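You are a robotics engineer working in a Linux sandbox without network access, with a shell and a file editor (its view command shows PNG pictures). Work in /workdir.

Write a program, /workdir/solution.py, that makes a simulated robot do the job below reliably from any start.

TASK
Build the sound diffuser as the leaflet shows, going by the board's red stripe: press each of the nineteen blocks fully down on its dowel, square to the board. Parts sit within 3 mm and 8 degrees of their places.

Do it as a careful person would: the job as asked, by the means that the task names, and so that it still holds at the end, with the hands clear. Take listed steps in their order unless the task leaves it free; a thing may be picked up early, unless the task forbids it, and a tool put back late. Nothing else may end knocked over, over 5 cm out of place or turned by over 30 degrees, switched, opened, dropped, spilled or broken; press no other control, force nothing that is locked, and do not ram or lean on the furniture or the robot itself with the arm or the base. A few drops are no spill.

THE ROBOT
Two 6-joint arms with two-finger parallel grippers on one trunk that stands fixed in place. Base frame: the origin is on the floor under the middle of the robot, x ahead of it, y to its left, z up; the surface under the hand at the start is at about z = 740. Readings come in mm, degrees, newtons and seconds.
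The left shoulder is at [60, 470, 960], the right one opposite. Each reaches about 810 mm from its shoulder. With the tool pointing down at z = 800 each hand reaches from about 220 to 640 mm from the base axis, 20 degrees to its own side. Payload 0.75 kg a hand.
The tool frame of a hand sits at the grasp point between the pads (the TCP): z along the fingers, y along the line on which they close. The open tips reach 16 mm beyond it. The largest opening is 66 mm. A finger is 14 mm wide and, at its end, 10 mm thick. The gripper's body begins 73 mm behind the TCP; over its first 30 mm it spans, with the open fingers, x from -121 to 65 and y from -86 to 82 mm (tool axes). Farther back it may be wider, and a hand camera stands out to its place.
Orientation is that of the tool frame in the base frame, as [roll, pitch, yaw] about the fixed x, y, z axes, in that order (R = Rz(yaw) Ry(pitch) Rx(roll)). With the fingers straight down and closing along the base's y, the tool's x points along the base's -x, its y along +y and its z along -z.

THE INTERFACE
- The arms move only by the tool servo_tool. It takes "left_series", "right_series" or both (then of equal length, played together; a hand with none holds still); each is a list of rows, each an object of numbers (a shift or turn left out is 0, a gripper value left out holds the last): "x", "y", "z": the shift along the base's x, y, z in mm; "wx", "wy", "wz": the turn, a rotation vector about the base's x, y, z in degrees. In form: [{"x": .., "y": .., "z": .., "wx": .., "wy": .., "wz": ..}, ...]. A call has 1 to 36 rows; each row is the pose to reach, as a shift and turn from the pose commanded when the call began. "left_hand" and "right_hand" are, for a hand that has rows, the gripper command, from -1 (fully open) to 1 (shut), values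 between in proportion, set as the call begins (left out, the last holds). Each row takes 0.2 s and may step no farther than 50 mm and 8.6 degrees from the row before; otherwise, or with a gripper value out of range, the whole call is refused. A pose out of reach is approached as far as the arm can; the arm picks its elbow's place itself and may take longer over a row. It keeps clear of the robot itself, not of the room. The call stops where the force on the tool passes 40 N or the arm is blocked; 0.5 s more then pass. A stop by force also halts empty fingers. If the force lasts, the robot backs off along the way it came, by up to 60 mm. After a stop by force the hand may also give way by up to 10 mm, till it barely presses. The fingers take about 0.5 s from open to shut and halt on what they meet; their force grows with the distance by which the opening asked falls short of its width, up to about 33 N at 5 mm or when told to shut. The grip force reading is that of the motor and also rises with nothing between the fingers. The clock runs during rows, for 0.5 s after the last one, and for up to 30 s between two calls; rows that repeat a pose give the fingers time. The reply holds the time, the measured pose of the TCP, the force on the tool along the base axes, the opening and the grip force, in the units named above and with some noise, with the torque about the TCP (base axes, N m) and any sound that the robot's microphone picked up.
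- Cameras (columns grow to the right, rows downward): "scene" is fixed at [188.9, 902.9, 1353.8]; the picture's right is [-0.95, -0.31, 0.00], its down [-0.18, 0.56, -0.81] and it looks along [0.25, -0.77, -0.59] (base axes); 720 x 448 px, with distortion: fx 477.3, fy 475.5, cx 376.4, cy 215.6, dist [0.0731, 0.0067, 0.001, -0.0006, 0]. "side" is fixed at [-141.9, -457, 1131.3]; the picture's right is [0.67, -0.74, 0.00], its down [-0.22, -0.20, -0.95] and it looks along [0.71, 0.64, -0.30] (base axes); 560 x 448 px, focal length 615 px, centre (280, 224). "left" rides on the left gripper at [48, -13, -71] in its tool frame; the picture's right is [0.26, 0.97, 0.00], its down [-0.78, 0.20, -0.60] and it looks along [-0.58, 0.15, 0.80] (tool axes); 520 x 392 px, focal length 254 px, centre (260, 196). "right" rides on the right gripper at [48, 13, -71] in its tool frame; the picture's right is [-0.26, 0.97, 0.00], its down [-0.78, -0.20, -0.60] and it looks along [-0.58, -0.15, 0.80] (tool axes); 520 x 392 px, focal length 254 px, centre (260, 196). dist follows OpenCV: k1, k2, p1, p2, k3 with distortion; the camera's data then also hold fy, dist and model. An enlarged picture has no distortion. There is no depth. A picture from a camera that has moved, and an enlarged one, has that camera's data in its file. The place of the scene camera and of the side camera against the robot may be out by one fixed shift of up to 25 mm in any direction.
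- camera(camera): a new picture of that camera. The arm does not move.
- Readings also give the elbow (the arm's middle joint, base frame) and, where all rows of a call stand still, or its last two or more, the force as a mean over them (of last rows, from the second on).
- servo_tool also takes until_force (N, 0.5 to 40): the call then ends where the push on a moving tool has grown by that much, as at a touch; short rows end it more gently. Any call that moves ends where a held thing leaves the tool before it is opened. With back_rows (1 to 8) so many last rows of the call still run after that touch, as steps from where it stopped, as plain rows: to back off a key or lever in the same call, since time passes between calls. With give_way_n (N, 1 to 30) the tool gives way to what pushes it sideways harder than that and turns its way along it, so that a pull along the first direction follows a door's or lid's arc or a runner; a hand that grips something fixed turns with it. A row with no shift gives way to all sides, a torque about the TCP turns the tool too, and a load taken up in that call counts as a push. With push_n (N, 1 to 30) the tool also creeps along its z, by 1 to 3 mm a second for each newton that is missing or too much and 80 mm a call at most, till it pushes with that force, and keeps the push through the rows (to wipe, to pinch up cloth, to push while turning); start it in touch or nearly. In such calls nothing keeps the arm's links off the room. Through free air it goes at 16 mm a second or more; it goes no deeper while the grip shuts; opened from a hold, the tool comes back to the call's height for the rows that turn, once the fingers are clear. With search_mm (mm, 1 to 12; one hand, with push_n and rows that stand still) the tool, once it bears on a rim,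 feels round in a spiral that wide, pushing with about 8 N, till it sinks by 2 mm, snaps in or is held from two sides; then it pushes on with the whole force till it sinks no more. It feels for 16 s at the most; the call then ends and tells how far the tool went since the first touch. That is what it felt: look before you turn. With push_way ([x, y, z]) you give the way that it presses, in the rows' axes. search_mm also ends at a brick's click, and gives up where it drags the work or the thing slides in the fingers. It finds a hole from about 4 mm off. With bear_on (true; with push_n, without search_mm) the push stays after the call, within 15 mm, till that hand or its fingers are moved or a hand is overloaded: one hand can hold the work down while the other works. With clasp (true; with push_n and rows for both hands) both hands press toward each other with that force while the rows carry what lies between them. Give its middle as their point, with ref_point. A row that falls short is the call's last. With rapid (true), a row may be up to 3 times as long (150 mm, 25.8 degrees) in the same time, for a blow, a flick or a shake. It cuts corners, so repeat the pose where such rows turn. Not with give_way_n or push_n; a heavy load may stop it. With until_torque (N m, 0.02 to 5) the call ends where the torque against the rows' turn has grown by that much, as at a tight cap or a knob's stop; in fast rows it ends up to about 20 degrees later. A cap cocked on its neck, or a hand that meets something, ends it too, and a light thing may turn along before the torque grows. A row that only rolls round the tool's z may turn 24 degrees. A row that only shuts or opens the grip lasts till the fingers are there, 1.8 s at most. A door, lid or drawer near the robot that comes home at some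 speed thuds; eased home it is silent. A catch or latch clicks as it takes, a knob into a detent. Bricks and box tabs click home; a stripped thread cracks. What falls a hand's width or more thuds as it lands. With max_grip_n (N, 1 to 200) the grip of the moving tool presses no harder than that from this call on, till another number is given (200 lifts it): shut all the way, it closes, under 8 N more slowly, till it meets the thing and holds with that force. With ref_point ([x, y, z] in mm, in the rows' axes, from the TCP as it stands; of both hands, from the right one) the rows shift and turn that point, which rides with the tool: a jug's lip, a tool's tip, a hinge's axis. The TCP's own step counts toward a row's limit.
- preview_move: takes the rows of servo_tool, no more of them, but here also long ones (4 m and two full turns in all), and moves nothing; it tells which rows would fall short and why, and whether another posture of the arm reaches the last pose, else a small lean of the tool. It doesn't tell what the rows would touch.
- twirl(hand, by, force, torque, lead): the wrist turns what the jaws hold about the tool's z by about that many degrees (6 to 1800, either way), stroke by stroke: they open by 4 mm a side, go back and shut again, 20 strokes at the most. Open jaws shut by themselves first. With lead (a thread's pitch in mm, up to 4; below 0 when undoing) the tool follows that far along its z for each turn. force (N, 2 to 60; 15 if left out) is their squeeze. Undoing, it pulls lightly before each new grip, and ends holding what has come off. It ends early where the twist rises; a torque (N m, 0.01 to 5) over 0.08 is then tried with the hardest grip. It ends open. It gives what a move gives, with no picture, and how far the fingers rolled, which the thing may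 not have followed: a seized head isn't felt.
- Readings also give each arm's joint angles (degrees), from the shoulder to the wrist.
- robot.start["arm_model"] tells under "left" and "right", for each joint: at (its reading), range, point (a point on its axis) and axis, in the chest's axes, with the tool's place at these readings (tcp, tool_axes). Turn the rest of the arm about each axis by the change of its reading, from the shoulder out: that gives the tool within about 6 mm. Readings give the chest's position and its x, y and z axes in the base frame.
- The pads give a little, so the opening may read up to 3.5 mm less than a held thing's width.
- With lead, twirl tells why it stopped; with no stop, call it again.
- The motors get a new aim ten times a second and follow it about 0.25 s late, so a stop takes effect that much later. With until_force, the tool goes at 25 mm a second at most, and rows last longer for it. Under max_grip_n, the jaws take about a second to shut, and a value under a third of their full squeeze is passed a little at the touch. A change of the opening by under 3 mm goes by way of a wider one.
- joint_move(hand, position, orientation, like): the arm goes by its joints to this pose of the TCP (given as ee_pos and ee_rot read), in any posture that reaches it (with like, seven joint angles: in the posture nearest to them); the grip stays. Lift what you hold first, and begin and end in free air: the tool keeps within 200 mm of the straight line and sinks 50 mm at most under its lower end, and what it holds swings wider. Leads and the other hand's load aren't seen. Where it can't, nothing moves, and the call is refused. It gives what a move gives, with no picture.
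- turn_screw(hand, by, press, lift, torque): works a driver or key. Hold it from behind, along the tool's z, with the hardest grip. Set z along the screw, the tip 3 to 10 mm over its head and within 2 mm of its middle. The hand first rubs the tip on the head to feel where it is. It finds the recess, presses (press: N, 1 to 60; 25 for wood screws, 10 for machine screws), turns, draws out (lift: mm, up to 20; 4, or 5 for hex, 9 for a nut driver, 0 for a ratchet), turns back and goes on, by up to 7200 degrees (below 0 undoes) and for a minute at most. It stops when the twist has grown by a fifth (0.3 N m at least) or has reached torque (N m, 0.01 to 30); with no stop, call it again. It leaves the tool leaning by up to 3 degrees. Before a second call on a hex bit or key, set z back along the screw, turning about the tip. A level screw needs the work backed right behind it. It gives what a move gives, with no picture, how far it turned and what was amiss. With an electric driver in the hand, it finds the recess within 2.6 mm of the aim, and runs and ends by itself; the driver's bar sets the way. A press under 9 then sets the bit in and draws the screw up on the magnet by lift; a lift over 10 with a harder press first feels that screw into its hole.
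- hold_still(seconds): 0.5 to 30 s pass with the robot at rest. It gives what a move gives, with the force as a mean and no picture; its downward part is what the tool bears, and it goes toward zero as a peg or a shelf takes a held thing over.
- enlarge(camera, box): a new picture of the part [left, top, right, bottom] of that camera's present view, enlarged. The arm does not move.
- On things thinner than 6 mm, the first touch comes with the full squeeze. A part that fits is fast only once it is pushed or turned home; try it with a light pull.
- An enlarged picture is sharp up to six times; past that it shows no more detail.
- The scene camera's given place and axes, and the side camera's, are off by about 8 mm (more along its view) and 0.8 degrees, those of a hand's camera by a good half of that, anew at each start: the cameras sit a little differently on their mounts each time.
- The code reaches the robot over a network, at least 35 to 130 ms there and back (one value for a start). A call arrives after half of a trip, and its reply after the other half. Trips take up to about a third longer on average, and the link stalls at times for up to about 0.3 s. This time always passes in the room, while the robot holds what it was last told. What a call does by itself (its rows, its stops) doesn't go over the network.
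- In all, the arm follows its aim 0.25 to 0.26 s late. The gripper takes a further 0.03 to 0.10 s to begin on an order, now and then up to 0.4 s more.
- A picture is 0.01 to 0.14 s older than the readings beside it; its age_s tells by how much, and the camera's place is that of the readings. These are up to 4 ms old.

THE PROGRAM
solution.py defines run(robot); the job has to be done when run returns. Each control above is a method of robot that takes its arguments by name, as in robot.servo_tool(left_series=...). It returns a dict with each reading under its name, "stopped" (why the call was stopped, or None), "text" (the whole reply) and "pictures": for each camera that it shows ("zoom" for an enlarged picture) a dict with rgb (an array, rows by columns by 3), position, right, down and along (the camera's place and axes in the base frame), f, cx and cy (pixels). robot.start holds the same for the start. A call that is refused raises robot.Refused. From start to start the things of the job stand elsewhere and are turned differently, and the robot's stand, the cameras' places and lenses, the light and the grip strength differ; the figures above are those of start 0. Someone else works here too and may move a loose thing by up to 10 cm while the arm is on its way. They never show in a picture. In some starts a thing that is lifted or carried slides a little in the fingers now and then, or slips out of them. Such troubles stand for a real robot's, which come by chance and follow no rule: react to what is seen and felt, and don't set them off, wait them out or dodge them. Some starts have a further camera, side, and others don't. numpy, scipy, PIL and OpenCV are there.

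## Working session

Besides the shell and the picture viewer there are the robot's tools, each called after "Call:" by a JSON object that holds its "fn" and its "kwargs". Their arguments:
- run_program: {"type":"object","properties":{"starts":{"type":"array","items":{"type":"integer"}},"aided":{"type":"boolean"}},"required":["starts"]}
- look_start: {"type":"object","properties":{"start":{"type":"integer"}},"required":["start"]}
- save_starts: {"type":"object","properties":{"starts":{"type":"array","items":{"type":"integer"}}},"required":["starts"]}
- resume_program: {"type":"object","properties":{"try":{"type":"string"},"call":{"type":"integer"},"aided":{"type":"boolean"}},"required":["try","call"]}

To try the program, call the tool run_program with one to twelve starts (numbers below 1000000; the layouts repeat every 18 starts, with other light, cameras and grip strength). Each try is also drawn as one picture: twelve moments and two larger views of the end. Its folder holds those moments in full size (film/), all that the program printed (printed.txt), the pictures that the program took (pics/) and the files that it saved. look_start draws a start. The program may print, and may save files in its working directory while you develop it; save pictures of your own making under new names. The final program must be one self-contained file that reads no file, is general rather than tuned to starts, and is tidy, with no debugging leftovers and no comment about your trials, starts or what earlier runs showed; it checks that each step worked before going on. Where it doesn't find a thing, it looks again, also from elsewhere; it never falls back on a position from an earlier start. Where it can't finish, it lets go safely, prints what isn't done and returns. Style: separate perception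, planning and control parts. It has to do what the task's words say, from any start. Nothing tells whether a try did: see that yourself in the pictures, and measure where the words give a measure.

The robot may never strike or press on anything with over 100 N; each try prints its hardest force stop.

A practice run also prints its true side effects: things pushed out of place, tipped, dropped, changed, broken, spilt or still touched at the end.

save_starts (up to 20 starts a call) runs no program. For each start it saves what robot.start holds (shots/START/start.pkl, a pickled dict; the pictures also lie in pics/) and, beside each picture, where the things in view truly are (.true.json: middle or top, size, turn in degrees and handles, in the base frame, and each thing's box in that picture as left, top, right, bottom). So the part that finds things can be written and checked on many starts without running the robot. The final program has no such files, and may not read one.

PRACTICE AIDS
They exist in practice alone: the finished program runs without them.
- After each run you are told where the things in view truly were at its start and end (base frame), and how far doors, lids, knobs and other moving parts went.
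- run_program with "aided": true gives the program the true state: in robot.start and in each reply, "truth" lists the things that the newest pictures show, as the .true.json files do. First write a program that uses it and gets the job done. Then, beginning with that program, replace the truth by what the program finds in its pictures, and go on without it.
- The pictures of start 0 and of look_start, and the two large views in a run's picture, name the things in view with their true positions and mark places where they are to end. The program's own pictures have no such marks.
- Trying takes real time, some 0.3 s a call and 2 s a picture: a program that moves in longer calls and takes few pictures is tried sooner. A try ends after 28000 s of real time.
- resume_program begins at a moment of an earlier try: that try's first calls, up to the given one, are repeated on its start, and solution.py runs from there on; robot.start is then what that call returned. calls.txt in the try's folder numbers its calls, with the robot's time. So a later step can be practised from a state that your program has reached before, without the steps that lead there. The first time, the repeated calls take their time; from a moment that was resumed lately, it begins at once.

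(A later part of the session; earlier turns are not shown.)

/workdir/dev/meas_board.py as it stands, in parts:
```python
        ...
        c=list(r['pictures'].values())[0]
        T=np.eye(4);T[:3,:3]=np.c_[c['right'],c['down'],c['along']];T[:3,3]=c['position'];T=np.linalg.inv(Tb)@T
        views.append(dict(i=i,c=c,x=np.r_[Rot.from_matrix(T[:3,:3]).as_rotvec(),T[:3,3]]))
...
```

View /workdir/v/t.png

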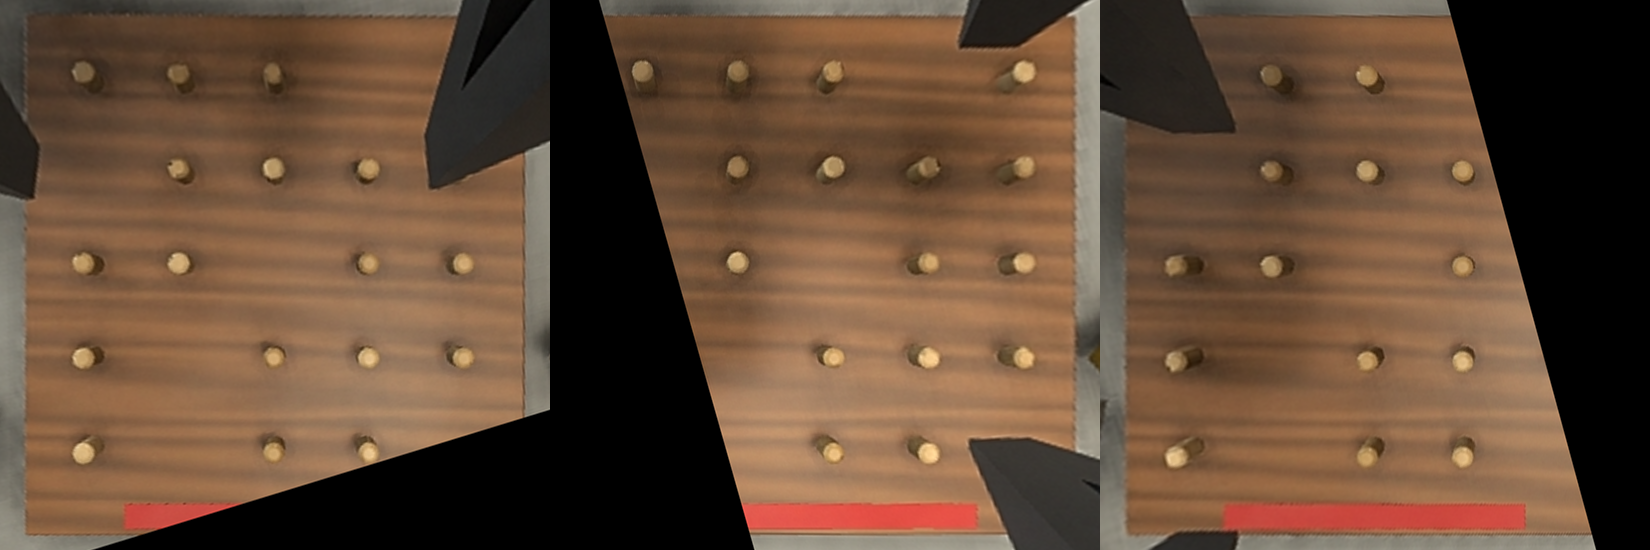

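```bash
cd /workdir; cat > dev/meas_finger.py <<'E'
import pickle,numpy as np,cv2
from scipy.spatial.transform import Rotation as Rot
from scipy.optimize import least_squares
from scipy.ndimage import map_coordinates, gaussian_filter
np.set_printoptions(precision=2,suppress=True,linewidth=200)
def view(c,r,h,grp):
    R=Rot.from_euler('xyz',r[h+'_ee_rot'],degrees=True)
    return dict(c=c,w=r[h+'_width'],grp=grp,h=h,R=R.inv()*Rot.from_matrix(np.c_[c['right'],c['down'],c['along']]),p=np.array([48.2,-12.7,-70.6]) if h=='left' else np.array([48.0,12.9,-72.0]))
V=[]
for s in range(18):
    r=pickle.load(open(f'shots/{s}/start.pkl','rb'))
    for k,h in enumerate(['left','right']): V.append(view(r['pictures'][h],r,h,2*s+k))
for f,sel in (('runs/004_start2/log.pkl',range(33,44)),('runs/005_start2/log.pkl',range(22,40))):
    for i,(n,k,r) in enumerate(pickle.load(open(f,'rb'))):
        if 'left_width' in r: last=r
        elif i in sel and k.get('camera')=='left' and last['left_width']>30: V.append(view(list(r['pictures'].values())[0],last,'left',4))
def proj(v,x,P):
    q=(Rot.from_rotvec(x[3:]/57.3)*v['R']).inv().apply(P-v['p']-x[:3]);c=v['c']
    return q[:,:2]/q[:,2:]*c['f']+[c['cx']-.5,c['cy']-.5]
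def model(g,w):
    a0,t0,sa,st,gap=g;P=[];T=[];I=[]
    for s in (-1,1):
        for d in np.arange(1.5,36,1.):
            P.append([-a0-sa*d,s*(w/2+gap),16-d]);T.append([-sa,0,-1]);I.append([1,0,0])
            P.append([a0+sa*d,s*(w/2+gap+t0+st*d),16-d]);T.append([sa,s*st,-1]);I.append([-1,0,0])
        for t in np.linspace(-.7,.7,8):
            P.append([a0*t,s*(w/2+gap),16]);T.append([1,0,0]);I.append([0,0,-1])
    return np.array(P),np.array(T),np.array(I)
g=np.array([3.5,1.5,.3,.25,0]);X=np.zeros((36,6))
def measure(v,x,rad):
    P,T,I=model(g,v['w']);im=v['c']['rgb'].astype(np.float32).max(2);u=proj(v,x,P);t=proj(v,x,P+T*.1)-u;t/=np.linalg.norm(t,axis=1)[:,None];n=t[:,::-1]*[1,-1]
    n*=-np.sign(((proj(v,x,P+I*.1)-u)*n).sum(1))[:,None]
    rad*=v['c']['f']/254;o=np.arange(-rad-1,rad+1.01,.25);S=u[:,None]+n[:,None]*o[None,:,None]
    pr=map_coordinates(gaussian_filter(im,.6),[S[...,1],S[...,0]],order=3,mode='nearest')
    G=(pr[:,8:]-pr[:,:-8]);k=(G*(pr[:,:-8]<95)).argmax(1)
    v['ok']=(k>0)&(k<G.shape[1]-1)&(G[np.arange(len(k)),k]>20)&(u>3).all(1)&(u<[516,388]).all(1)
    v['t']=u+n*o[4:-4][k][:,None];v['n']=n
def res1(v,g,x): return ((proj(v,x,model(g,v['w'])[0])-v['t'])*v['n']).sum(1)[v['ok']]
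for it,rad in enumerate([25,15,8,5,3,2,2]):
    for v in V: measure(v,X[v['grp']],rad)
    for _ in range(4):
        A=[];b=[]
        for v in V:
            x=X[v['grp']];r=res1(v,g,x);J=np.zeros((len(r),5+216))
            for j in range(5): J[:,j]=(res1(v,g+np.eye(5)[j]*1e-4,x)-r)/1e-4
            for j in range(6): J[:,5+6*v['grp']+j]=(res1(v,g,x+np.eye(6)[j]*1e-4)-r)/1e-4
            w=1/np.sqrt(1+(r/(rad*.2))**2)/(rad*.3);A.append(J*w[:,None]);b.append(-r*w)
        pw=np.r_[[1e-3]*5 if it>1 else [3,3,30,30,30],np.tile([.25,.25,.25,2.5,2.5,2.5],36)]
        A.append(np.diag(pw));b.append(-pw*np.r_[g*0,X.ravel()])
        A=np.vstack(A);d=np.linalg.solve(A.T@A,A.T@np.concatenate(b));g=g+d[:5];X+=d[5:].reshape(36,6)
    print(g,np.median(abs(np.concatenate([res1(v,g,X[v['grp']]) for v in V]))))
for k in (0,1): print('mean',X[k::2].mean(0),'std',X[k::2].std(0),'max',abs(X[k::2]).max(0))
print(X[4])
out=[]
for v in V[:4]+V[-2:]:
    im=v['c']['rgb'].copy()
    for p,o in zip(proj(v,X[v['grp']],model(g,v['w'])[0]),v['ok']): cv2.circle(im,tuple(np.round(p).astype(int).tolist()),1,(0,255,0) if o else (255,0,0),-1)
    out.append(im)
cv2.imwrite('v/t.png',np.vstack([np.hstack(out[:3]),np.hstack(out[3:])])[...,::-1])
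E
python3 dev/meas_finger.py
```

```text
[4.92 1.58 0.21 0.41 0.03] 0.7352392441834626
[5.1  0.69 0.19 0.46 0.09] 0.4547840193389068
[ 5.5  -1.58  0.19  0.46  0.62] 0.3202208369831824
[ 5.55 -1.9   0.19  0.46  0.67] 0.2688981774052317
[ 5.5  -1.59  0.19  0.45  0.64] 0.23540596758677207
[ 5.4  -1.03  0.19  0.43  0.58] 0.21448153061128822
[ 5.33 -0.68  0.2   0.43  0.52] 0.2315624579353774
mean [-2.47  1.7  -3.41  0.46  0.3   0.1 ] std [3.91 2.53 5.21 0.37 0.28 0.4 ] max [ 9.55  8.07 16.67  1.03  0.82  1.14]
mean [-2.12 -1.39 -0.9  -0.59  0.28 -0.13] std [3.17 3.17 3.36 0.38 0.32 0.34] max [7.67 6.39 6.32 1.08 0.81 0.89]
[ 0.21  0.61 -6.41  0.83  0.82  0.13]
```

View /workdir/v/t.png

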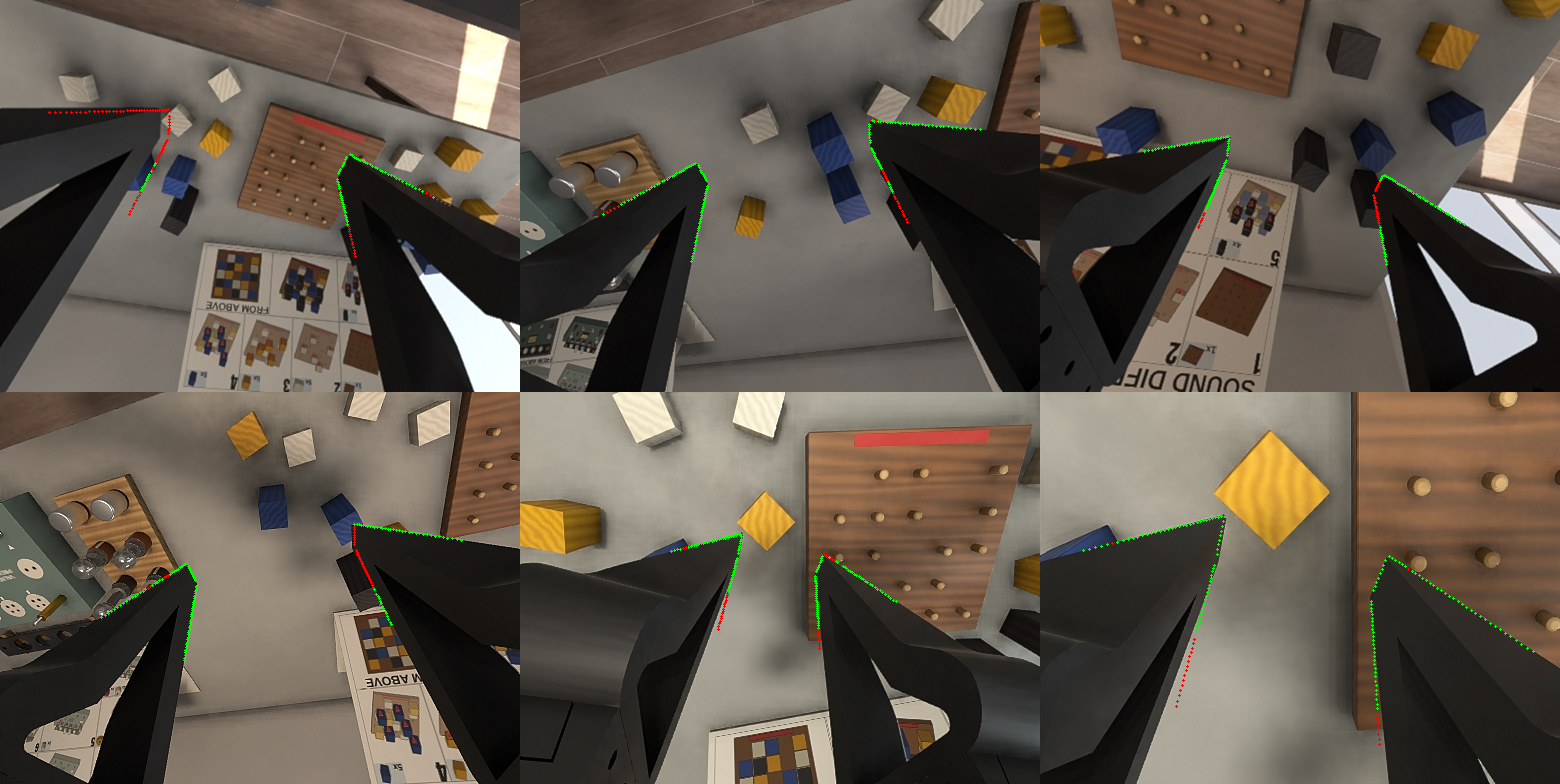

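```bash
cd /workdir; python3 - <<'E'
s=open('dev/meas_finger.py').read()
s=s.replace("a0,t0,sa,st,gap=g;","a0,t0,sa,st,gap,lean=g;").replace("s*(w/2+gap),16-d]);T.append([-sa,0,-1])","s*(w/2+gap+lean*d),16-d]);T.append([-sa,s*lean,-1])")
s=s.replace("g=np.array([3.5,1.5,.3,.25,0])","g=np.array([4,1.5,.27,.35,0,.03])").replace("5+216","6+216").replace("for j in range(5): J[:,j]=(res1(v,g+np.eye(5)","for j in range(6): J[:,j]=(res1(v,g+np.eye(6)").replace("J[:,5+6*","J[:,6+6*")
s=s.replace("[1e-3]*5 if it>1 else [3,3,30,30,30]","[1e-3]*6 if it>0 else [3,3,30,30,30,30]").replace("np.r_[g*0,","np.r_[g*0,").replace("g=g+d[:5];X+=d[5:]","g=g+d[:6];X+=d[6:]")
s=s.replace("for it,rad in enumerate([25,15,8,5,3,2,2]):","""for v in V[:36]:
    P,T,I=model(g,v['w']);im=np.clip(v['c']['rgb'].astype(np.float32).max(2),30,110);im=gaussian_filter(im,1.5)
    best=None
    for dx in np.arange(-12,12.1,1.5):
      for dy in np.arange(-9,9.1,1.5):
        for dz in np.arange(-12,12.1,1.5):
          if (dx*dx+dy*dy+dz*dz)>190: continue
          Rm=v.setdefault('Rm',v['R'].as_matrix());f=lambda P:(lambda q:q[:,:2]/q[:,2:]*254.1+[259.5,195.5])((P-v['p']-[dx,dy,dz])@Rm)
          a=f(P+I*1.5);b=f(P-I*1.5);sc=(map_coordinates(im,b.T[::-1],order=0,mode='nearest')-map_coordinates(im,a.T[::-1],order=0,mode='nearest')).mean()
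          if best is None or sc>best[0]: best=(sc,dx,dy,dz)
    X[v['grp'],:3]=best[1:]
for it,rad in enumerate([8,8,6,5,4,3,2,2,2]):""")
open('dev/meas_finger.py','w').write(s)
E
python3 dev/meas_finger.py
```

```text
[4.96 2.42 0.25 0.29 0.15 0.05] 0.276555239288016
[5.04 2.12 0.25 0.29 0.52 0.05] 0.25967677655540616
[5.07 1.83 0.25 0.3  0.51 0.05] 0.22838752866133338
[5.08 1.69 0.25 0.3  0.51 0.05] 0.22284783684031045
[5.08 1.61 0.25 0.3  0.51 0.05] 0.21225822846294518
[5.07 1.56 0.25 0.3  0.49 0.05] 0.19300520686092304
[5.07 1.48 0.25 0.31 0.48 0.05] 0.14912134323949033
[5.07 1.49 0.25 0.31 0.47 0.05] 0.032639428912512966
[5.06 1.49 0.25 0.31 0.48 0.05] 0.024714419036019144
mean [-2.28  2.86 -0.35  0.54 -0.37  0.36] std [3.96 2.71 6.18 0.4  0.43 0.59] max [ 8.51  7.14 12.53  1.34  1.09  1.49]
mean [-0.73 -1.38 -0.27 -0.64 -0.36 -0.07] std [3.24 2.91 3.56 0.32 0.35 0.23] max [6.76 6.96 7.27 1.25 1.02 0.76]
[ 1.42  1.32 -6.48  1.24  0.51  0.33]
```

View /workdir/v/t.png

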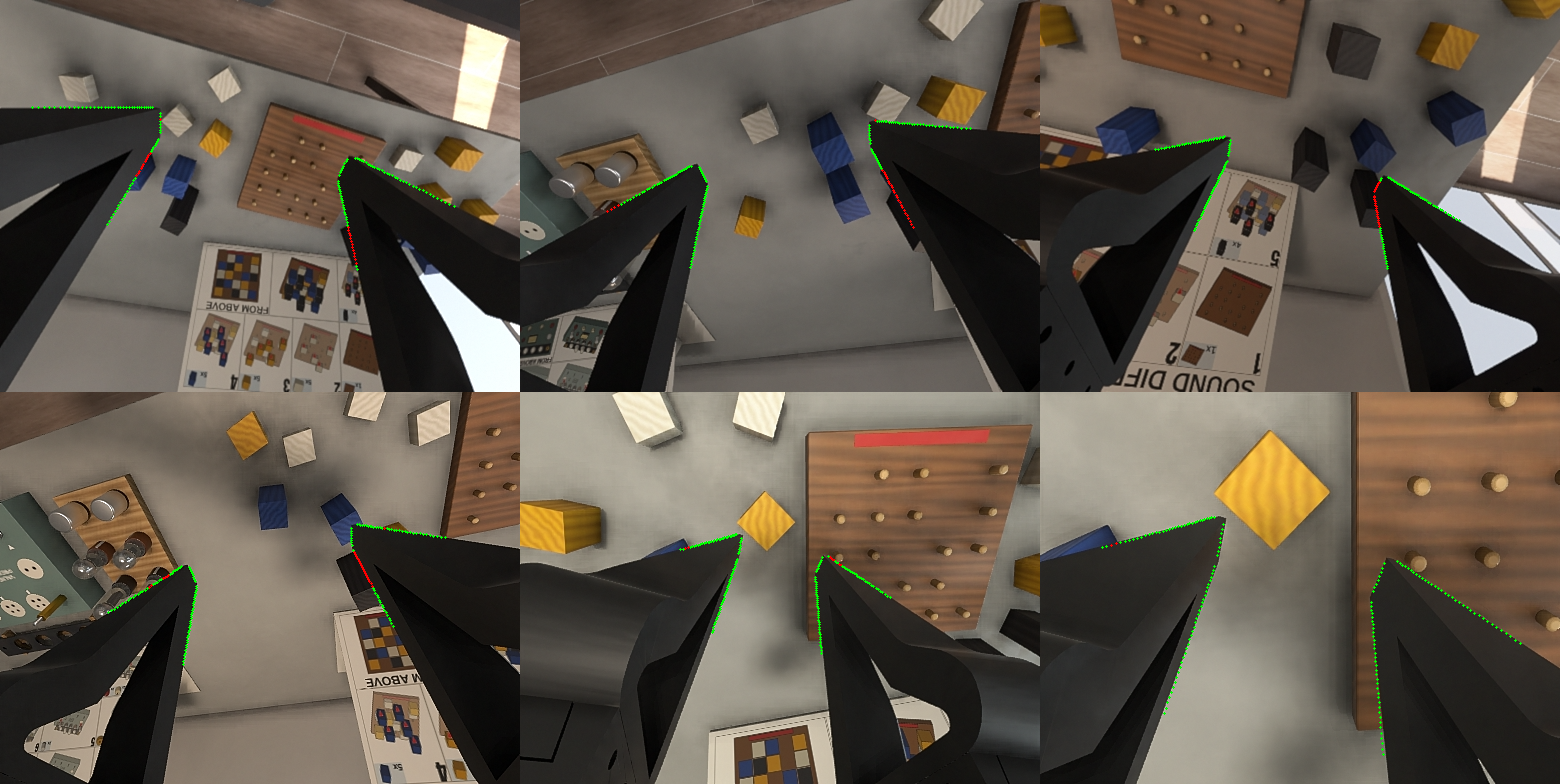

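```bash
cd /workdir; cat > src/a_head.py <<'E'
"""Builds the sound diffuser: nineteen blocks pressed onto the dowels of a board.

The parts of this file, in order: geometry, the kit and the hand as shapes,
perception, planning, control, and the job itself.
Lengths are in mm; angles are in radians unless a name or a comment says degrees.
"""
import itertools
from dataclasses import dataclass
from functools import lru_cache

import cv2
import numpy as np
from scipy.spatial.transform import Rotation

DEG = np.pi / 180


# ======================================================================================
# Geometry: poses are 4 x 4 matrices; a twist is a shift and a rotation vector
# ======================================================================================

def pose_of(rotation=None, position=None):
    pose = np.eye(4)
    if rotation is not None:
        pose[:3, :3] = rotation
    if position is not None:
        pose[:3, 3] = position
    return pose


def rotation_of(vector):
    return cv2.Rodrigues(np.asarray(vector, float))[0]


def vector_of(rotation):
    return Rotation.from_matrix(rotation).as_rotvec()


def turned(x=0.0, y=0.0, z=0.0):
    return pose_of(rotation_of([x, y, z]))


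def shifted(x=0.0, y=0.0, z=0.0):
    return pose_of(position=[x, y, z])


def inverse(pose):
    return pose_of(pose[:3, :3].T, -pose[:3, :3].T @ pose[:3, 3])


def carry(pose, points):
    return np.asarray(points, float) @ pose[:3, :3].T + pose[:3, 3]


def nudged(pose, twist):
    """The pose shifted along the outer axes and turned about its own origin."""
    return pose_of(rotation_of(twist[3:]) @ pose[:3, :3], pose[:3, 3] + twist[:3])


def twist_between(start, end):
    return np.r_[end[:3, 3] - start[:3, 3], vector_of(end[:3, :3] @ start[:3, :3].T)]


def yaw_of(pose):
    return np.arctan2(pose[1, 0], pose[0, 0])


def wrapped(angle, period=2 * np.pi):
    return (angle + period / 2) % period - period / 2


def unit(vectors):
    return vectors / np.maximum(np.linalg.norm(vectors, axis=-1, keepdims=True), 1e-9)


def spread(shift=0.0, lift=0.0, tilt=0.0, yaw=0.0):
    """Standard deviations of a pose: sideways, up, tilt (degrees) and yaw (degrees)."""
    return np.maximum([shift, shift, lift, tilt * DEG, tilt * DEG, yaw * DEG],
                      [1e-3, 1e-3, 1e-3, 1e-5, 1e-5, 1e-5])


CORNER_SIGNS = np.array(list(itertools.product((-1, 1), repeat=3)), float)


def box_corners(low, high):
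    low, high = np.asarray(low, float), np.asarray(high, float)
    return (low + high) / 2 + CORNER_SIGNS * (high - low) / 2


def planes_of(corners):
    """The six faces (outward normal, offset) of a solid with corners ordered as a box's."""
    planes = []
    for axis, side in itertools.product(range(3), (-1, 1)):
        face = corners[CORNER_SIGNS[:, axis] == side]
        normal = unit(np.cross(face[3] - face[0], face[2] - face[1]))
        normal *= np.sign(normal @ (face.mean(0) - corners.mean(0)))
        planes.append(np.r_[normal, (face @ normal).max()])
    return np.array(planes)


def carry_planes(pose, planes):
    normals = planes[..., :3] @ pose[:3, :3].T
    return np.concatenate([normals, (planes[..., 3] + normals @ pose[:3, 3])[..., None]], -1)


def blocked(eye, points, solids, margin):
    """For each point and each convex solid: does the solid stand in the line of sight?"""
    room = solids[..., 3] + margin - solids[..., :3] @ eye
    rate = np.einsum("nk,mfk->nmf", points - eye, solids[..., :3])
    share = room / np.where(np.abs(rate) < 1e-9, 1e-9, rate)
    enter = np.where(rate < 0, share, 0.0).max(-1)
    leave = np.where(rate >= 0, share, 1.0).min(-1)
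    return np.maximum(enter, 0.0) < np.minimum(leave, 1.0)

E
cat > src/b_shapes.py <<'E'

# ======================================================================================
# Shapes of the kit and of the hand
# ======================================================================================

TABLE_Z = 740.0
SIDE = 34.0
HEIGHTS = {"white": 25.0, "yellow": 50.0, "blue": 75.0, "black": 100.0}   # the leaflet's order
COUNTS = {"white": 5, "yellow": 5, "blue": 5, "black": 4}
BOARD_HALF = np.array([100.0, 104.0])     # the stripe lies along the board's -y edge
BOARD_TOP = 18.0
STRIPE_LOW, STRIPE_HIGH = np.array([-60.0, -101.5]), np.array([60.0, -91.5])
PITCH, GRID_Y = 36.0, 4.0
DOWEL_RADIUS, DOWEL_TOP, DOWEL_RIM = 4.0, 31.0, 30.5
TIP_Z = 16.0
FULL_OPENING = 66.0


def cell_centre(cell):
    """A cell is (column, row), both from -2 to 2; row -2 lies at the stripe."""
    return np.array([cell[0] * PITCH, cell[1] * PITCH + GRID_Y])


@dataclass
class Shape:
    """Points on a thing's edges, and the convex solids that it is made of."""
    points: np.ndarray      # N x 3
    tangents: np.ndarray    # N x 3
    normals: np.ndarray     # N x 2 x 3: the two faces that meet there
    spans: np.ndarray       # N x 2 x 3: the way across each of these faces
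    solids: np.ndarray      # M x 6 x 4
    owner: np.ndarray       # N: the solid that each point lies on

    @staticmethod
    def join(parts):
        first = np.cumsum([0] + [len(part.solids) for part in parts])
        fields = ("points", "tangents", "normals", "spans", "solids")
        return Shape(*[np.concatenate([getattr(p, f) for p in parts]) for f in fields],
                     np.concatenate([p.owner + n for p, n in zip(parts, first)]))


def box_shape(low, high, spacing):
    low, high = np.asarray(low, float), np.asarray(high, float)
    size, axes, rows = high - low, np.eye(3), []
    for along, a, b in ((0, 1, 2), (1, 2, 0), (2, 0, 1)):
        count = max(2, int(round(size[along] / spacing)))
        for sa, sb, k in itertools.product((-1, 1), (-1, 1), range(count)):
            step = (k + 1) / (count + 1) - 0.5
            point = (low + high) / 2 + size * (axes[along] * step + (axes[a] * sa + axes[b] * sb) / 2)
            rows.append((point, axes[along], [axes[a] * sa, axes[b] * sb],
                         [-axes[b] * sb * size, -axes[a] * sa * size]))
    return Shape(*map(np.array, zip(*rows)), planes_of(box_corners(low, high))[None],
                 np.zeros(len(rows), int))


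def mark_shape(points, tangents, solid):
    """An outline drawn on the top of a solid."""
    count = len(points)
    return Shape(np.array(points, float), np.array(tangents, float),
                 np.tile([0.0, 0.0, 1.0], (count, 2, 1)), np.zeros((count, 2, 3)),
                 planes_of(solid)[None], np.zeros(count, int))


def dowel_shape(cell):
    x, y = cell_centre(cell)
    angles = np.arange(10) * np.pi / 5
    c, s = np.cos(angles), np.sin(angles)
    r = DOWEL_RADIUS - 0.2
    return mark_shape(np.c_[x + r * c, y + r * s, np.full(10, DOWEL_RIM)], np.c_[-s, c, 0 * c],
                      box_corners([x - r, y - r, BOARD_TOP], [x + r, y + r, DOWEL_TOP]))


@lru_cache(maxsize=None)
def board_shape(cells=()):
    """The board with its stripe and with bare dowels in the given cells."""
    slab = box_shape([*-BOARD_HALF, 0], [*BOARD_HALF, BOARD_TOP], 6.0)
    xs = np.linspace(STRIPE_LOW[0] + 4, STRIPE_HIGH[0] - 4, 14)
    ys = np.linspace(STRIPE_LOW[1] + 3, STRIPE_HIGH[1] - 3, 3)
    rim = [(x, STRIPE_HIGH[1], BOARD_TOP) for x in xs]
    ends = [(x, y, BOARD_TOP) for x in (STRIPE_LOW[0], STRIPE_HIGH[0]) for y in ys]
    stripe = mark_shape(rim + ends, [(1, 0, 0)] * len(rim) + [(0, 1, 0)] * len(ends),
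                        box_corners([*-BOARD_HALF, 0], [*BOARD_HALF, BOARD_TOP]))
    stripe.solids = stripe.solids[:0]
    stripe.owner = stripe.owner - 1
    return Shape.join([slab, stripe] + [dowel_shape(cell) for cell in cells])


def block_half(colour):
    return np.array([SIDE, SIDE, HEIGHTS[colour]]) / 2


@lru_cache(maxsize=None)
def block_shape(colour):
    """A block about its middle, with the hole facing -z."""
    return box_shape(-block_half(colour), block_half(colour), 3.8)


def blade_section(depth):
    """A finger's half width and its inner and outer face, that far behind the tip."""
    return 5.06 + 0.25 * depth, 0.48 + 0.05 * depth, 1.97 + 0.31 * depth


def finger_corners(opening, side, start, end, pad=0.0):
    """The piece of a finger between two depths behind its tip, in the tool frame."""
    corners = []
    for sx, sy, sz in CORNER_SIGNS:
        depth = start if sz > 0 else end
        half, inner, outer = blade_section(depth)
        corners.append([sx * (half + pad), side * (opening / 2 + (outer + pad if sy > 0 else inner)),
                        TIP_Z - depth])
    return np.array(corners)


def finger_solids(opening):
    """What the fingers hide from the hand's camera, in the tool frame."""
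    pieces = []
    for side in (-1, 1):
        pieces.append(finger_corners(opening, side, 0.0, 85.0))
        inner = opening / 2 + 2.0
        root = box_corners([-27, inner, -80], [27, inner + 25, -42]) * [1, side, 1]
        pieces.append(root)
    return np.array([planes_of(piece) for piece in pieces])


def finger_outline(opening):
    """The fingers' outline as their camera sees it: points, tangents and the way inward."""
    rows = []
    for side in (-1, 1):
        def far(depth):
            half, inner, _ = blade_section(depth)
            return np.array([-half, side * (opening / 2 + inner), TIP_Z - depth])

        def near(depth):
            half, _, outer = blade_section(depth)
            return np.array([half, side * (opening / 2 + outer), TIP_Z - depth])

        for depth in np.arange(1.5, 36.0):
            rows.append((far(depth), unit(far(1) - far(0)), (1, 0, 0)))
            rows.append((near(depth), unit(near(1) - near(0)), (-1, 0, 0)))
        for share in np.linspace(-0.7, 0.7, 8):
            rows.append((far(0) * [share, 1, 1], (1, 0, 0), (0, 0, -1)))
    return [np.array(column, float) for column in zip(*rows)]


class Thing:
    """A rigid thing. Its pose is given in its parent's frame, or else in the map's."""

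    def __init__(self, shape, pose, sigma, colour=None, parent=None):
        self.shape, self.pose, self.sigma = shape, pose, sigma
        self.colour, self.parent = colour, parent

    @property
    def placed(self):
        """The pose in the map."""
        return self.pose if self.parent is None else self.parent.pose @ self.pose

    @property
    def solids(self):
        return carry_planes(self.placed, self.shape.solids)

E
cat > src/c_percept.py <<'E'

# ======================================================================================
# Perception
# ======================================================================================

EDGE_CONTRAST = 0.06
EDGE_BINS = 12
NO_SOLIDS = np.zeros((0, 6, 4))


def sample(image, pixels, method=cv2.INTER_LINEAR):
    """The image's values at an array of (column, row) places; zero outside."""
    flat = np.clip(pixels, -1e4, 1e4).reshape(-1, 2).astype(np.float32)
    width = 1024
    grid = np.zeros((len(flat) // width + 1, width, 2), np.float32)
    grid.reshape(-1, 2)[:len(flat)] = flat
    values = cv2.remap(image, grid, None, method)
    return values.reshape(-1, *image.shape[2:])[:len(flat)].reshape(*pixels.shape[:-1], *image.shape[2:])


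def saturated(contrast):
    contrast = np.maximum(contrast, 0)
    return contrast ** 2 / (contrast ** 2 + EDGE_CONTRAST ** 2)


class View:
    """A picture, with its camera's pose as reported and as now believed."""

    def __init__(self, picture):
        self.rgb = picture["rgb"][..., :3].astype(np.float32)
        self.f = picture["f"]
        self.centre = np.array([picture["cx"], picture["cy"]]) - 0.5
        self.size = np.array(self.rgb.shape[1::-1])
        axes = np.c_[picture["right"], picture["down"], picture["along"]]
        self.reported = pose_of(Rotation.from_matrix(axes).as_matrix(), picture["position"])
        self.pose = self.reported
        self.riders = NO_SOLIDS      # solids that ride with the camera, in its own frame
        smooth = cv2.GaussianBlur(self.rgb, (0, 0), 0.7)
        self.slopes = [cv2.Scharr(smooth, cv2.CV_32F, 1 - k, k) / 32 for k in (0, 1)]
        self.level = cv2.GaussianBlur(self.rgb.max(2), (0, 0), 4.0) + 25
        self._edge_maps = {}
        self._rider_mask = None

    @property
    def eye(self):
        return self.pose[:3, 3]

    def project(self, points):
        local = (points - self.eye) @ self.pose[:3, :3]
        return local[..., :2] / np.maximum(local[..., 2:], 1.0) * self.f + self.centre

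    def on_level(self, pixels, height):
        """Where the rays through the pixels meet a level plane."""
        rays = np.c_[(pixels - self.centre) / self.f, np.ones(len(pixels))] @ self.pose[:3, :3].T
        return self.eye + rays * ((height - self.eye[2]) / np.minimum(rays[:, 2], -1e-3))[:, None]

    def inside(self, pixels, border=3):
        return ((pixels > border) & (pixels < self.size - 1 - border)).all(-1)

    def across(self, points, tangents):
        """The pixels of edge points, and the unit steps across the edges there."""
        pixels = self.project(points)
        along = unit(self.project(points + 0.1 * tangents) - pixels)
        return pixels, along[..., ::-1] * [1, -1]

    def rider_mask(self):
        """The pixels that the fingers and their load cover."""
        if self._rider_mask is None:
            grid = np.stack(np.meshgrid(*[np.arange(0, n, 4) + 1.5 for n in self.size]), -1)
            rays = np.c_[(grid.reshape(-1, 2) - self.centre) / self.f, np.ones(grid.size // 2)] * 400
            covered = blocked(np.zeros(3), rays, self.riders, 1.0).any(1).reshape(grid.shape[:2])
            self._rider_mask = cv2.resize(covered.astype(np.float32), tuple(map(int, self.size)))
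        return self._rider_mask

    def edge_maps(self, blur):
        """For each direction, how strong an edge lies at or near each pixel."""
        if blur not in self._edge_maps:
            dx, dy = self.slopes
            xx, xy, yy = [(a * b).sum(2) for a, b in ((dx, dx), (dx, dy), (dy, dy))]
            disc = cv2.getStructuringElement(cv2.MORPH_ELLIPSE, (2 * blur + 1,) * 2)
            maps = []
            for angle in np.arange(EDGE_BINS) * np.pi / EDGE_BINS:
                c, s = float(np.cos(angle)), float(np.sin(angle))
                normal = np.maximum(c * c * xx + 2 * c * s * xy + s * s * yy, 0)
                other = np.maximum(xx + yy - normal, 0)
                strength = saturated((np.sqrt(normal) - 1.5 * np.sqrt(other)) / self.level)
                maps.append(cv2.GaussianBlur(cv2.dilate(strength, disc), (0, 0), 0.6 * blur))
            self._edge_maps[blur] = np.array(maps)
        return self._edge_maps[blur]

    def edge_strength(self, pixels, normals, blur):
        bins = np.round(np.arctan2(normals[..., 1], normals[..., 0]) / np.pi * EDGE_BINS).astype(int)
        at = np.clip(np.round(pixels), 0, self.size - 1).astype(int)
        return self.edge_maps(blur)[bins % EDGE_BINS, at[..., 1], at[..., 0]]

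    def edge_peaks(self, pixels, normals, reach):
        """Along each normal: the offsets of the picture's edges, and their strengths."""
        steps = np.arange(-reach - 0.5, reach + 0.6, 0.5)
        line = pixels[:, None] + normals[:, None] * steps[None, :, None]
        dx, dy = [sample(slope, line, cv2.INTER_CUBIC) for slope in self.slopes]
        nx, ny = normals[:, 0, None, None], normals[:, 1, None, None]
        slope = np.linalg.norm(dx * nx + dy * ny, axis=2)
        skew = np.linalg.norm(dy * nx - dx * ny, axis=2)
        before, here, after = slope[:, :-2], slope[:, 1:-1], slope[:, 2:]
        peak = (here >= before) & (here > after)
        fine = (after - before) / np.maximum(2 * (2 * here - before - after), 1e-6)
        contrast = (here - 1.5 * skew[:, 1:-1]) / sample(self.level, line[:, 1:-1]).clip(25)
        return steps[1:-1] + 0.5 * np.clip(fine, -1, 1), np.where(peak, contrast, 0.0)


@dataclass
class Edges:
    """The edge points of some things that a view should show."""
    thing: np.ndarray       # for each point, the index of its thing
    local: np.ndarray
    tangents: np.ndarray

    def in_map(self, things):
        poses = np.array([thing.placed for thing in things])[self.thing]
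        turn = poses[:, :3, :3]
        return (np.einsum("nij,nj->ni", turn, self.local) + poses[:, :3, 3],
                np.einsum("nij,nj->ni", turn, self.tangents))


def facing_edges(view, thing):
    """Which of a thing's edge points face the camera and stand clear of its other edges."""
    shape, pose = thing.shape, thing.placed
    facing = np.einsum("nfk,nk->nf", shape.normals, carry(inverse(pose), view.eye) - shape.points) > 0
    points = carry(pose, shape.points)
    pixels, normals = view.across(points, shape.tangents @ pose[:3, :3].T)
    opposite = view.project(points[:, None] + shape.spans @ pose[:3, :3].T)
    narrow = np.abs(np.einsum("nfk,nk->nf", opposite - pixels[:, None], normals)) < 3.0
    crowded = (narrow & shape.spans.any(2)).any(1) & facing.all(1)
    return facing.any(1) & ~crowded & view.inside(pixels)


def visible_edges(view, things, others=(), margin=0.6):
    solids = [thing.solids for thing in (*things, *others)] + [carry_planes(view.pose, view.riders)]
    first = np.cumsum([0] + [len(group) for group in solids])
    solids = np.concatenate(solids)
    index, local, tangents = [], [], []
    for k, thing in enumerate(things):
        chosen = np.flatnonzero(facing_edges(view, thing))
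        points = carry(thing.placed, thing.shape.points[chosen])
        near = points + 2.5 * unit(view.eye - points)
        hidden = blocked(view.eye, near, solids, margin)
        hidden[np.arange(len(chosen)), first[k] + thing.shape.owner[chosen]] = False
        chosen = chosen[~hidden.any(1)]
        index.append(np.full(len(chosen), k))
        local.append(thing.shape.points[chosen])
        tangents.append(thing.shape.tangents[chosen])
    return Edges(*map(np.concatenate, (index, local, tangents)))


def pixel_gradients(view, points, normals):
    """How far each pixel moves along its normal as its point moves in the map."""
    local = (points - view.eye) @ view.pose[:3, :3]
    depth = np.maximum(local[:, 2:], 1.0)
    inward = -(normals * local[:, :2]).sum(1, keepdims=True) / depth
    return (np.c_[normals, inward] * view.f / depth) @ view.pose[:3, :3].T


def twist_columns(gradients, points, origin):
    return np.c_[gradients, np.cross(points - origin, gradients)]


@dataclass
class Fit:
    """How well a fit came out: per thing the edge points sought and the share found."""
    sought: np.ndarray
    found: np.ndarray
    covariance: np.ndarray      # of the camera's twist, then of each thing's

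    def share(self, k=slice(None)):
        return float(np.sum(self.found[k]) / max(np.sum(self.sought[k]), 1))

    def sigma(self, k):
        """Standard deviations of thing k, or of the camera for k = -1."""
        return np.sqrt(np.diag(self.covariance))[6 * k + 6:6 * k + 12]


def refine(view, things, camera_sigma, others=(), reaches=(6, 3, 2), anchor=None):
    """Moves the camera and the things, each within its spread, till their edges match."""
    priors = [view.pose if anchor is None else anchor] + [thing.pose for thing in things]
    firmness = 1 / np.concatenate([camera_sigma] + [thing.sigma for thing in things])
    for reach in reaches:
        edges = visible_edges(view, things, others)
        points, tangents = edges.in_map(things)
        start, normals = view.across(points, tangents)
        offsets, contrasts = view.edge_peaks(start, normals, reach)
        appeal = saturated(contrasts) * np.sqrt(np.clip(contrasts, 0, 0.25))
        rows = np.arange(len(points))
        for width in np.geomspace(reach * 0.7, max(reach * 0.3, 0.7), 4):
            points, _ = edges.in_map(things)
            gaps = offsets - ((view.project(points) - start) * normals).sum(1)[:, None]
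            best = (appeal * np.exp(-0.5 * (gaps / width) ** 2)).argmax(1)
            gap, strength = gaps[rows, best], saturated(contrasts[rows, best])
            weight = np.sqrt(strength) / (1 + (gap / width) ** 2) / (0.7 * width)
            matrix = edge_jacobian(view, things, edges, points, normals) * weight[:, None]
            poses = [view.pose] + [thing.pose for thing in things]
            pull = np.concatenate([twist_between(now, prior) for now, prior in zip(poses, priors)])
            normal = matrix.T @ matrix + np.diag(firmness ** 2)
            step = np.linalg.solve(normal, matrix.T @ (gap * weight) + pull * firmness ** 2)
            view.pose = nudged(view.pose, step[:6])
            for thing, twist in zip(things, step[6:].reshape(-1, 6)):
                thing.pose = nudged(thing.pose, twist)
    hit = (np.abs(gap) < 1.0) * np.minimum(2 * strength, 1)
    return Fit(np.bincount(edges.thing, minlength=len(things)),
               np.bincount(edges.thing, hit, minlength=len(things)), np.linalg.inv(normal))


def edge_jacobian(view, things, edges, points, normals):
    gradients = pixel_gradients(view, points, normals)
    matrix = np.zeros((len(points), 6 + 6 * len(things)))
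    matrix[:, :6] = -twist_columns(gradients, points, view.eye)
    for k, thing in enumerate(things):
        mine = edges.thing == k
        columns = twist_columns(gradients[mine], points[mine], thing.placed[:3, 3])
        if thing.parent is not None:
            columns = columns @ np.kron(np.eye(2), thing.parent.pose[:3, :3])
            if thing.parent in things:
                p = things.index(thing.parent)
                matrix[mine, 6 * p + 6:6 * p + 12] = twist_columns(
                    gradients[mine], points[mine], thing.parent.pose[:3, 3])
        matrix[mine, 6 * k + 6:6 * k + 12] = columns
    return matrix


def best_shift(view, things, reach, others=()):
    """The shift in pixels, up to the reach, that lays the things best on the picture's edges."""
    edges = visible_edges(view, things, others)
    if len(edges.thing) == 0:
        return np.zeros(2)
    pixels, normals = view.across(*edges.in_map(things))
    thinning = len(pixels) // 500 + 1
    pixels, normals = pixels[::thinning], normals[::thinning]
    steps = np.arange(-reach, reach + 1, 2)
    shifts = np.stack(np.meshgrid(steps, steps), -1).reshape(-1, 2)
    score = view.edge_strength(pixels + shifts[:, None], normals, 2).mean(1)
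    return shifts[(score * (1 - 0.15 * (shifts ** 2).sum(1) / reach ** 2)).argmax()]


def aim_camera(view, things, reach, others=()):
    """Turns the believed camera so that the known things roughly match the picture."""
    du, dv = best_shift(view, things, reach, others) / view.f
    view.pose = view.pose @ turned(x=dv, y=-du)


def search_on_level(view, shape, lie, places, yaws, blur):
    """Edge scores (places x yaws) of a shape that lies as given and is turned and shifted."""
    thinning = len(shape.points) // 90 + 1
    scores = np.zeros((len(places), len(yaws)))
    cover = view.rider_mask()
    for k, yaw in enumerate(yaws):
        pose = turned(z=yaw) @ lie
        points = places[:, None] + carry(pose, shape.points[::thinning])
        faces = shape.normals[::thinning] @ pose[:3, :3].T
        facing = (np.einsum("nfk,cnk->cnf", faces, view.eye - points) > 0).any(2)
        pixels, normals = view.across(points, shape.tangents[::thinning] @ pose[:3, :3].T)
        seen = facing & view.inside(pixels) & (sample(cover, pixels) < 0.5)
        total = (view.edge_strength(pixels, normals, blur) * seen).sum(1)
        scores[:, k] = total / np.maximum(seen.sum(1), 0.7 * facing.sum(1))
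    return scores


def calibrate_mount(view, nominal, opening):
    """The camera's true pose in the tool frame, from the outline of the fingers."""
    points, tangents, inward = finger_outline(opening)
    brightness = cv2.GaussianBlur(np.clip(view.rgb.max(2), 30, 110), (0, 0), 1.5)
    believed, view.pose = view.pose, nominal
    steps = np.arange(-15, 15.1, 1.5)
    shifts = np.array([s for s in itertools.product(steps, repeat=3) if np.linalg.norm(s) < 17])
    outer, inner = [sample(brightness, view.project(points + way * inward - shifts[:, None]))
                    for way in (-1.5, 1.5)]
    view.pose = nudged(nominal, np.r_[shifts[(outer - inner).mean(1).argmax()], 0, 0, 0])
    firmness = 1 / spread(5, 5, 0.15, 0.15)
    for reach in (6, 4, 3, 2, 2):
        pixels, normals = view.across(points, tangents)
        offsets, contrasts = view.edge_peaks(pixels, normals, reach)
        best = contrasts.argmax(1)
        gap, contrast = offsets[np.arange(len(best)), best], contrasts.max(1)
        weight = (contrast > 0.12) * view.inside(pixels) / (1 + (3 * gap / reach) ** 2) / (0.4 * reach)
        matrix = -twist_columns(pixel_gradients(view, points, normals), points, view.eye) * weight[:, None]
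        pull = twist_between(view.pose, nominal) * firmness ** 2
        step = np.linalg.solve(matrix.T @ matrix + np.diag(firmness ** 2), matrix.T @ (gap * weight) + pull)
        view.pose = nudged(view.pose, step)
    mount, view.pose = view.pose, believed
    return mount, float(((contrast > 0.12) & (np.abs(gap) < 1.2)).mean())

E
cat > dev/lib.py <<'E'
import glob,pickle,json,time,sys
for _f in sorted(glob.glob('/workdir/src/[a-z]_*.py')): exec(compile(open(_f).read(),_f,'exec'))
np.set_printoptions(precision=2,suppress=True,linewidth=200)
PLAN_=["BWK-Y","-YWBK","KB-YW","W-YKB","Y-BW-"]
CELLS=tuple((c-2,2-r) for r in range(5) for c in range(5) if PLAN_[r][c]!='-')
def toolpose(r,h): return pose_of(Rotation.from_euler('xyz',r[h+'_ee_rot'],degrees=True).as_matrix(),r[h+'_ee_pos'])
def draw(view,things,others=(),scale=1):
    im=cv2.resize(view.rgb.astype(np.uint8),None,fx=scale,fy=scale,interpolation=cv2.INTER_CUBIC)
    if things:
        e=visible_edges(view,things,others)
        if len(e.thing):
            for p in view.project(e.in_map(things)[0]):
                x,y=np.round((p+.5)*scale-.5).astype(int); im[y,x]=(0,255,0); im[y-1,x]=(0,255,0)
    return im
def save(ims,nc,fn='v/t.png'):
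    h=max(i.shape[0] for i in ims);w=max(i.shape[1] for i in ims)
    W=np.zeros((h*((len(ims)+nc-1)//nc),w*nc,3),np.uint8)
    for k,i in enumerate(ims): W[k//nc*h:k//nc*h+i.shape[0],k%nc*w:k%nc*w+i.shape[1]]=i
    cv2.imwrite(fn,W[...,::-1])
COL={'short':'white','medium':'yellow','long':'blue'}
def truth_things(th):
    out=[]
    for t in th:
        c=t['centre']
        if 'board' in t['name']: out.insert(0,Thing(board_shape(CELLS),shifted(c[0],c[1],740)@turned(z=t['yaw']*DEG),spread(.4,0,0,.4)))
        else:
            col=COL.get(t['name'].split()[0],'black'); out.append(Thing(block_shape(col),shifted(c[0],c[1],740+HEIGHTS[col]/2)@turned(z=t['yaw']*DEG),spread(.4,0,0,.5),col))
    return out
def start_truth(s):
    th={}
    for c in ['scene','left','right','side']:
        for t in json.load(open(f'/workdir/shots/{s}/pics/000_{c}.true.json'))['things']: th[(t['name'],tuple(t['centre']))]=t
    return list(th.values())
E
cat > dev/t1.py <<'E'
exec(open('dev/lib.py').read())
ims=[];data=[]
for s in range(18):
    r=pickle.load(open(f'shots/{s}/start.pkl','rb'))
    for h in ('left','right'):
        t0=time.time()
        v=View(r['pictures'][h]);T=toolpose(r,h);nom=inverse(T)@v.reported
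        m,q=calibrate_mount(v,nom,r[h+'_width']);t1=time.time()
        v.riders=carry_planes(inverse(m),finger_solids(r[h+'_width']));v.pose=T@m
        th=truth_things(start_truth(s))
        aim_camera(v,th,40);t2=time.time()
        f=refine(v,th,spread(10,10,3,3),reaches=(10,6,3,2))
        print(s,h[0],twist_between(nom,m)[:3],round(q,2),twist_between(T,v.pose@inverse(m))/[1,1,1,DEG,DEG,DEG],round(f.share(),2),f.sought.sum(),np.diff([t0,t1,t2,time.time()]))
        ims.append(draw(v,th));data.append((s,h,v.pose,m))
pickle.dump(data,open('dev/startposes.pkl','wb'))
save(ims[:9],3)
E
python3 dev/t1.py
```

```text
0 l [-8.75  3.64  3.72] 0.81 [-6.21 -5.57 -0.58 -1.74 -0.41  0.03] 0.87 997 [0.74 0.26 0.33]
0 r [-2.27 -1.24 -0.57] 0.82 [-2.04 -2.01  1.48  0.1   2.69  0.21] 0.93 526 [0.29 0.08 0.14]
1 l [  5.84  -4.45 -10.31] 0.81 [-2.78 -2.92 -0.38 -0.78 -1.85 -1.99] 0.89 588 [0.3 0.1 0.2]
1 r [ 2.68 -2.51 -2.84] 0.87 [-2.99  0.23  1.59 -0.9   0.79  0.06] 0.91 518 [0.42 0.08 0.21]
2 l [ 1.74 -0.43 -5.54] 0.79 [-4.74 -2.58 -1.34 -0.9  -0.16  0.67] 0.9 1283 [0.24 0.11 0.2 ]
2 r [ 1.94  4.42 -0.9 ] 0.71 [-5.93  8.82  6.04  0.85 -1.55  3.05] 0.86 527 [0.22 0.1  0.18]
3 l [-7.97  3.54  4.31] 0.51 [ 4.14  0.34  4.84  4.23 -0.09 -0.25] 0.68 1121 [0.3  0.1  0.22]
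3 r [-3.19  0.06 -0.22] 0.86 [-5.32  5.46  1.44  1.79  0.75 -5.45] 0.87 805 [0.37 0.1  0.17]
4 l [-3.81  2.19 -3.85] 0.92 [-1.33  4.52 -0.89  1.83  0.26 -0.18] 0.87 1106 [0.28 0.11 0.21]
4 r [ 2.02 -4.95 -0.04] 0.88 [-2.27 -3.3   4.67  0.86  3.74 -1.36] 0.94 519 [0.22 0.1  0.14]
5 l [-5.83 -0.78 -0.65] 0.78 [-1.88 -1.99  0.84 -0.81  0.11 -2.61] 0.77 633 [0.21 0.09 0.14]
5 r [-4.09  1.14  1.68] 0.72 [-2.91  0.77  4.47  2.3   3.25  2.98] 0.85 668 [0.37 0.09 0.15]
6 l [-3.39  6.29  7.16] 0.57 [-3.04 -4.32  3.91  2.02 -1.67 -1.92] 0.87 837 [0.24 0.1  0.16]
6 r [-1.12 -6.04  2.04] 0.88 [-1.11 -4.25  2.25 -0.99  0.76  0.73] 0.91 501 [0.22 0.09 0.14]
7 l [-8.28  2.86  7.48] 0.83 [-14.89  -1.05 -17.74   2.96  -3.82   1.34] 0.27 1049 [0.21 0.1  0.22]
7 r [-6.13 -3.33  6.17] 0.88 [ 1.08 -0.23 -0.38 -2.17 -1.06  0.11] 0.91 559 [0.48 0.1  0.14]
8 l [-3.29  0.3   4.63] 0.92 [-2.19 -0.15 -0.99  1.43 -1.03  0.05] 0.91 1208 [0.26 0.11 0.21]
8 r [ 4.65 -2.25 -1.95] 0.93 [-3.45  3.14  2.37  1.27  0.85  4.23] 0.83 632 [0.22 0.1  0.15]
9 l [-6.35  4.04  5.49] 0.59 [-4.83 -3.67  8.8   0.37  0.01 -0.75] 0.82 941 [0.28 0.1  0.2 ]
9 r [-1.63  1.15  2.29] 0.78 [-0.8   6.57 -0.52 -1.15 -2.24 -2.93] 0.9 518 [0.44 0.1  0.14]
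10 l [-4.15  2.62  7.97] 0.55 [-1.78 -1.58  6.31  1.83  1.56 -2.82] 0.81 1029 [0.2  0.1  0.18]
10 r [-2.76 -2.78 -2.05] 0.93 [-4.49 -3.99  2.33  0.3   3.98 -1.61] 0.9 625 [0.21 0.09 0.15]
11 l [-0.56  4.83 -6.34] 0.66 [-7.41 -4.2   7.99 -2.66  1.52  2.54] 0.77 605 [0.2  0.1  0.14]
11 r [-2.37 -2.5  -2.08] 0.85 [-4.64  2.46  3.36  1.06  2.28  0.85] 0.91 535 [0.4  0.09 0.15]
12 l [ 1.68  0.92 -3.41] 0.66 [-3.75 -0.62 -0.3  -0.31  0.8   2.49] 0.84 1158 [0.23 0.1  0.2 ]
12 r [-3.82 -1.42  1.55] 0.94 [ 0.83  1.41  0.6  -2.58 -1.76  1.25] 0.9 553 [0.22 0.1  0.15]
13 l [ 0.92  1.32 -4.46] 0.85 [ 3.87 -2.72 -0.9   1.7  -2.15 -1.37] 0.46 817 [0.28 0.1  0.16]
13 r [-7.38  0.99  3.14] 0.84 [ 0.09 -2.76 -1.87 -2.86  0.17  1.17] 0.89 361 [0.68 0.1  0.13]
14 l [  3.22  -4.26 -10.07] 0.87 [-25.27   7.79 -13.02  -1.41   4.52   0.81] 0.2 1065 [0.26 0.1  0.2 ]
14 r [ 2.99  5.57 -5.83] 0.88 [-0.86 -4.65  2.27 -0.46  2.56 -0.96] 0.87 615 [0.23 0.09 0.15]
15 l [-4.86  1.63 -1.08] 0.53 [-1.29  0.7  -2.28  2.37 -0.77 -0.5 ] 0.86 1230 [0.2  0.13 0.21]
15 r [ 1.15  0.95 -1.4 ] 0.99 [ 0.33 -5.23  1.42 -2.83 -0.67 -1.86] 0.15 4 [0.5  0.06 0.08]
16 l [-6.01  7.81  0.89] 0.86 [ 1.25  6.14 -1.56  4.75 -0.21  2.8 ] 0.87 947 [0.22 0.09 0.18]
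16 r [-1.89 -2.65  3.94] 0.86 [-0.43 -0.4   4.35 -0.63  1.83 -2.71] 0.83 676 [0.21 0.1  0.16]
17 l [ 1.48  0.51 -0.83] 0.85 [ -8.94 -10.61   6.73  -3.02  -0.74   0.78] 0.87 1175 [0.22 0.1  0.19]
17 r [ 0.16  2.15 -4.2 ] 0.95 [-1.24 -2.41  1.   -0.58  1.44 -1.76] 0.88 656 [0.47 0.1  0.16]
```

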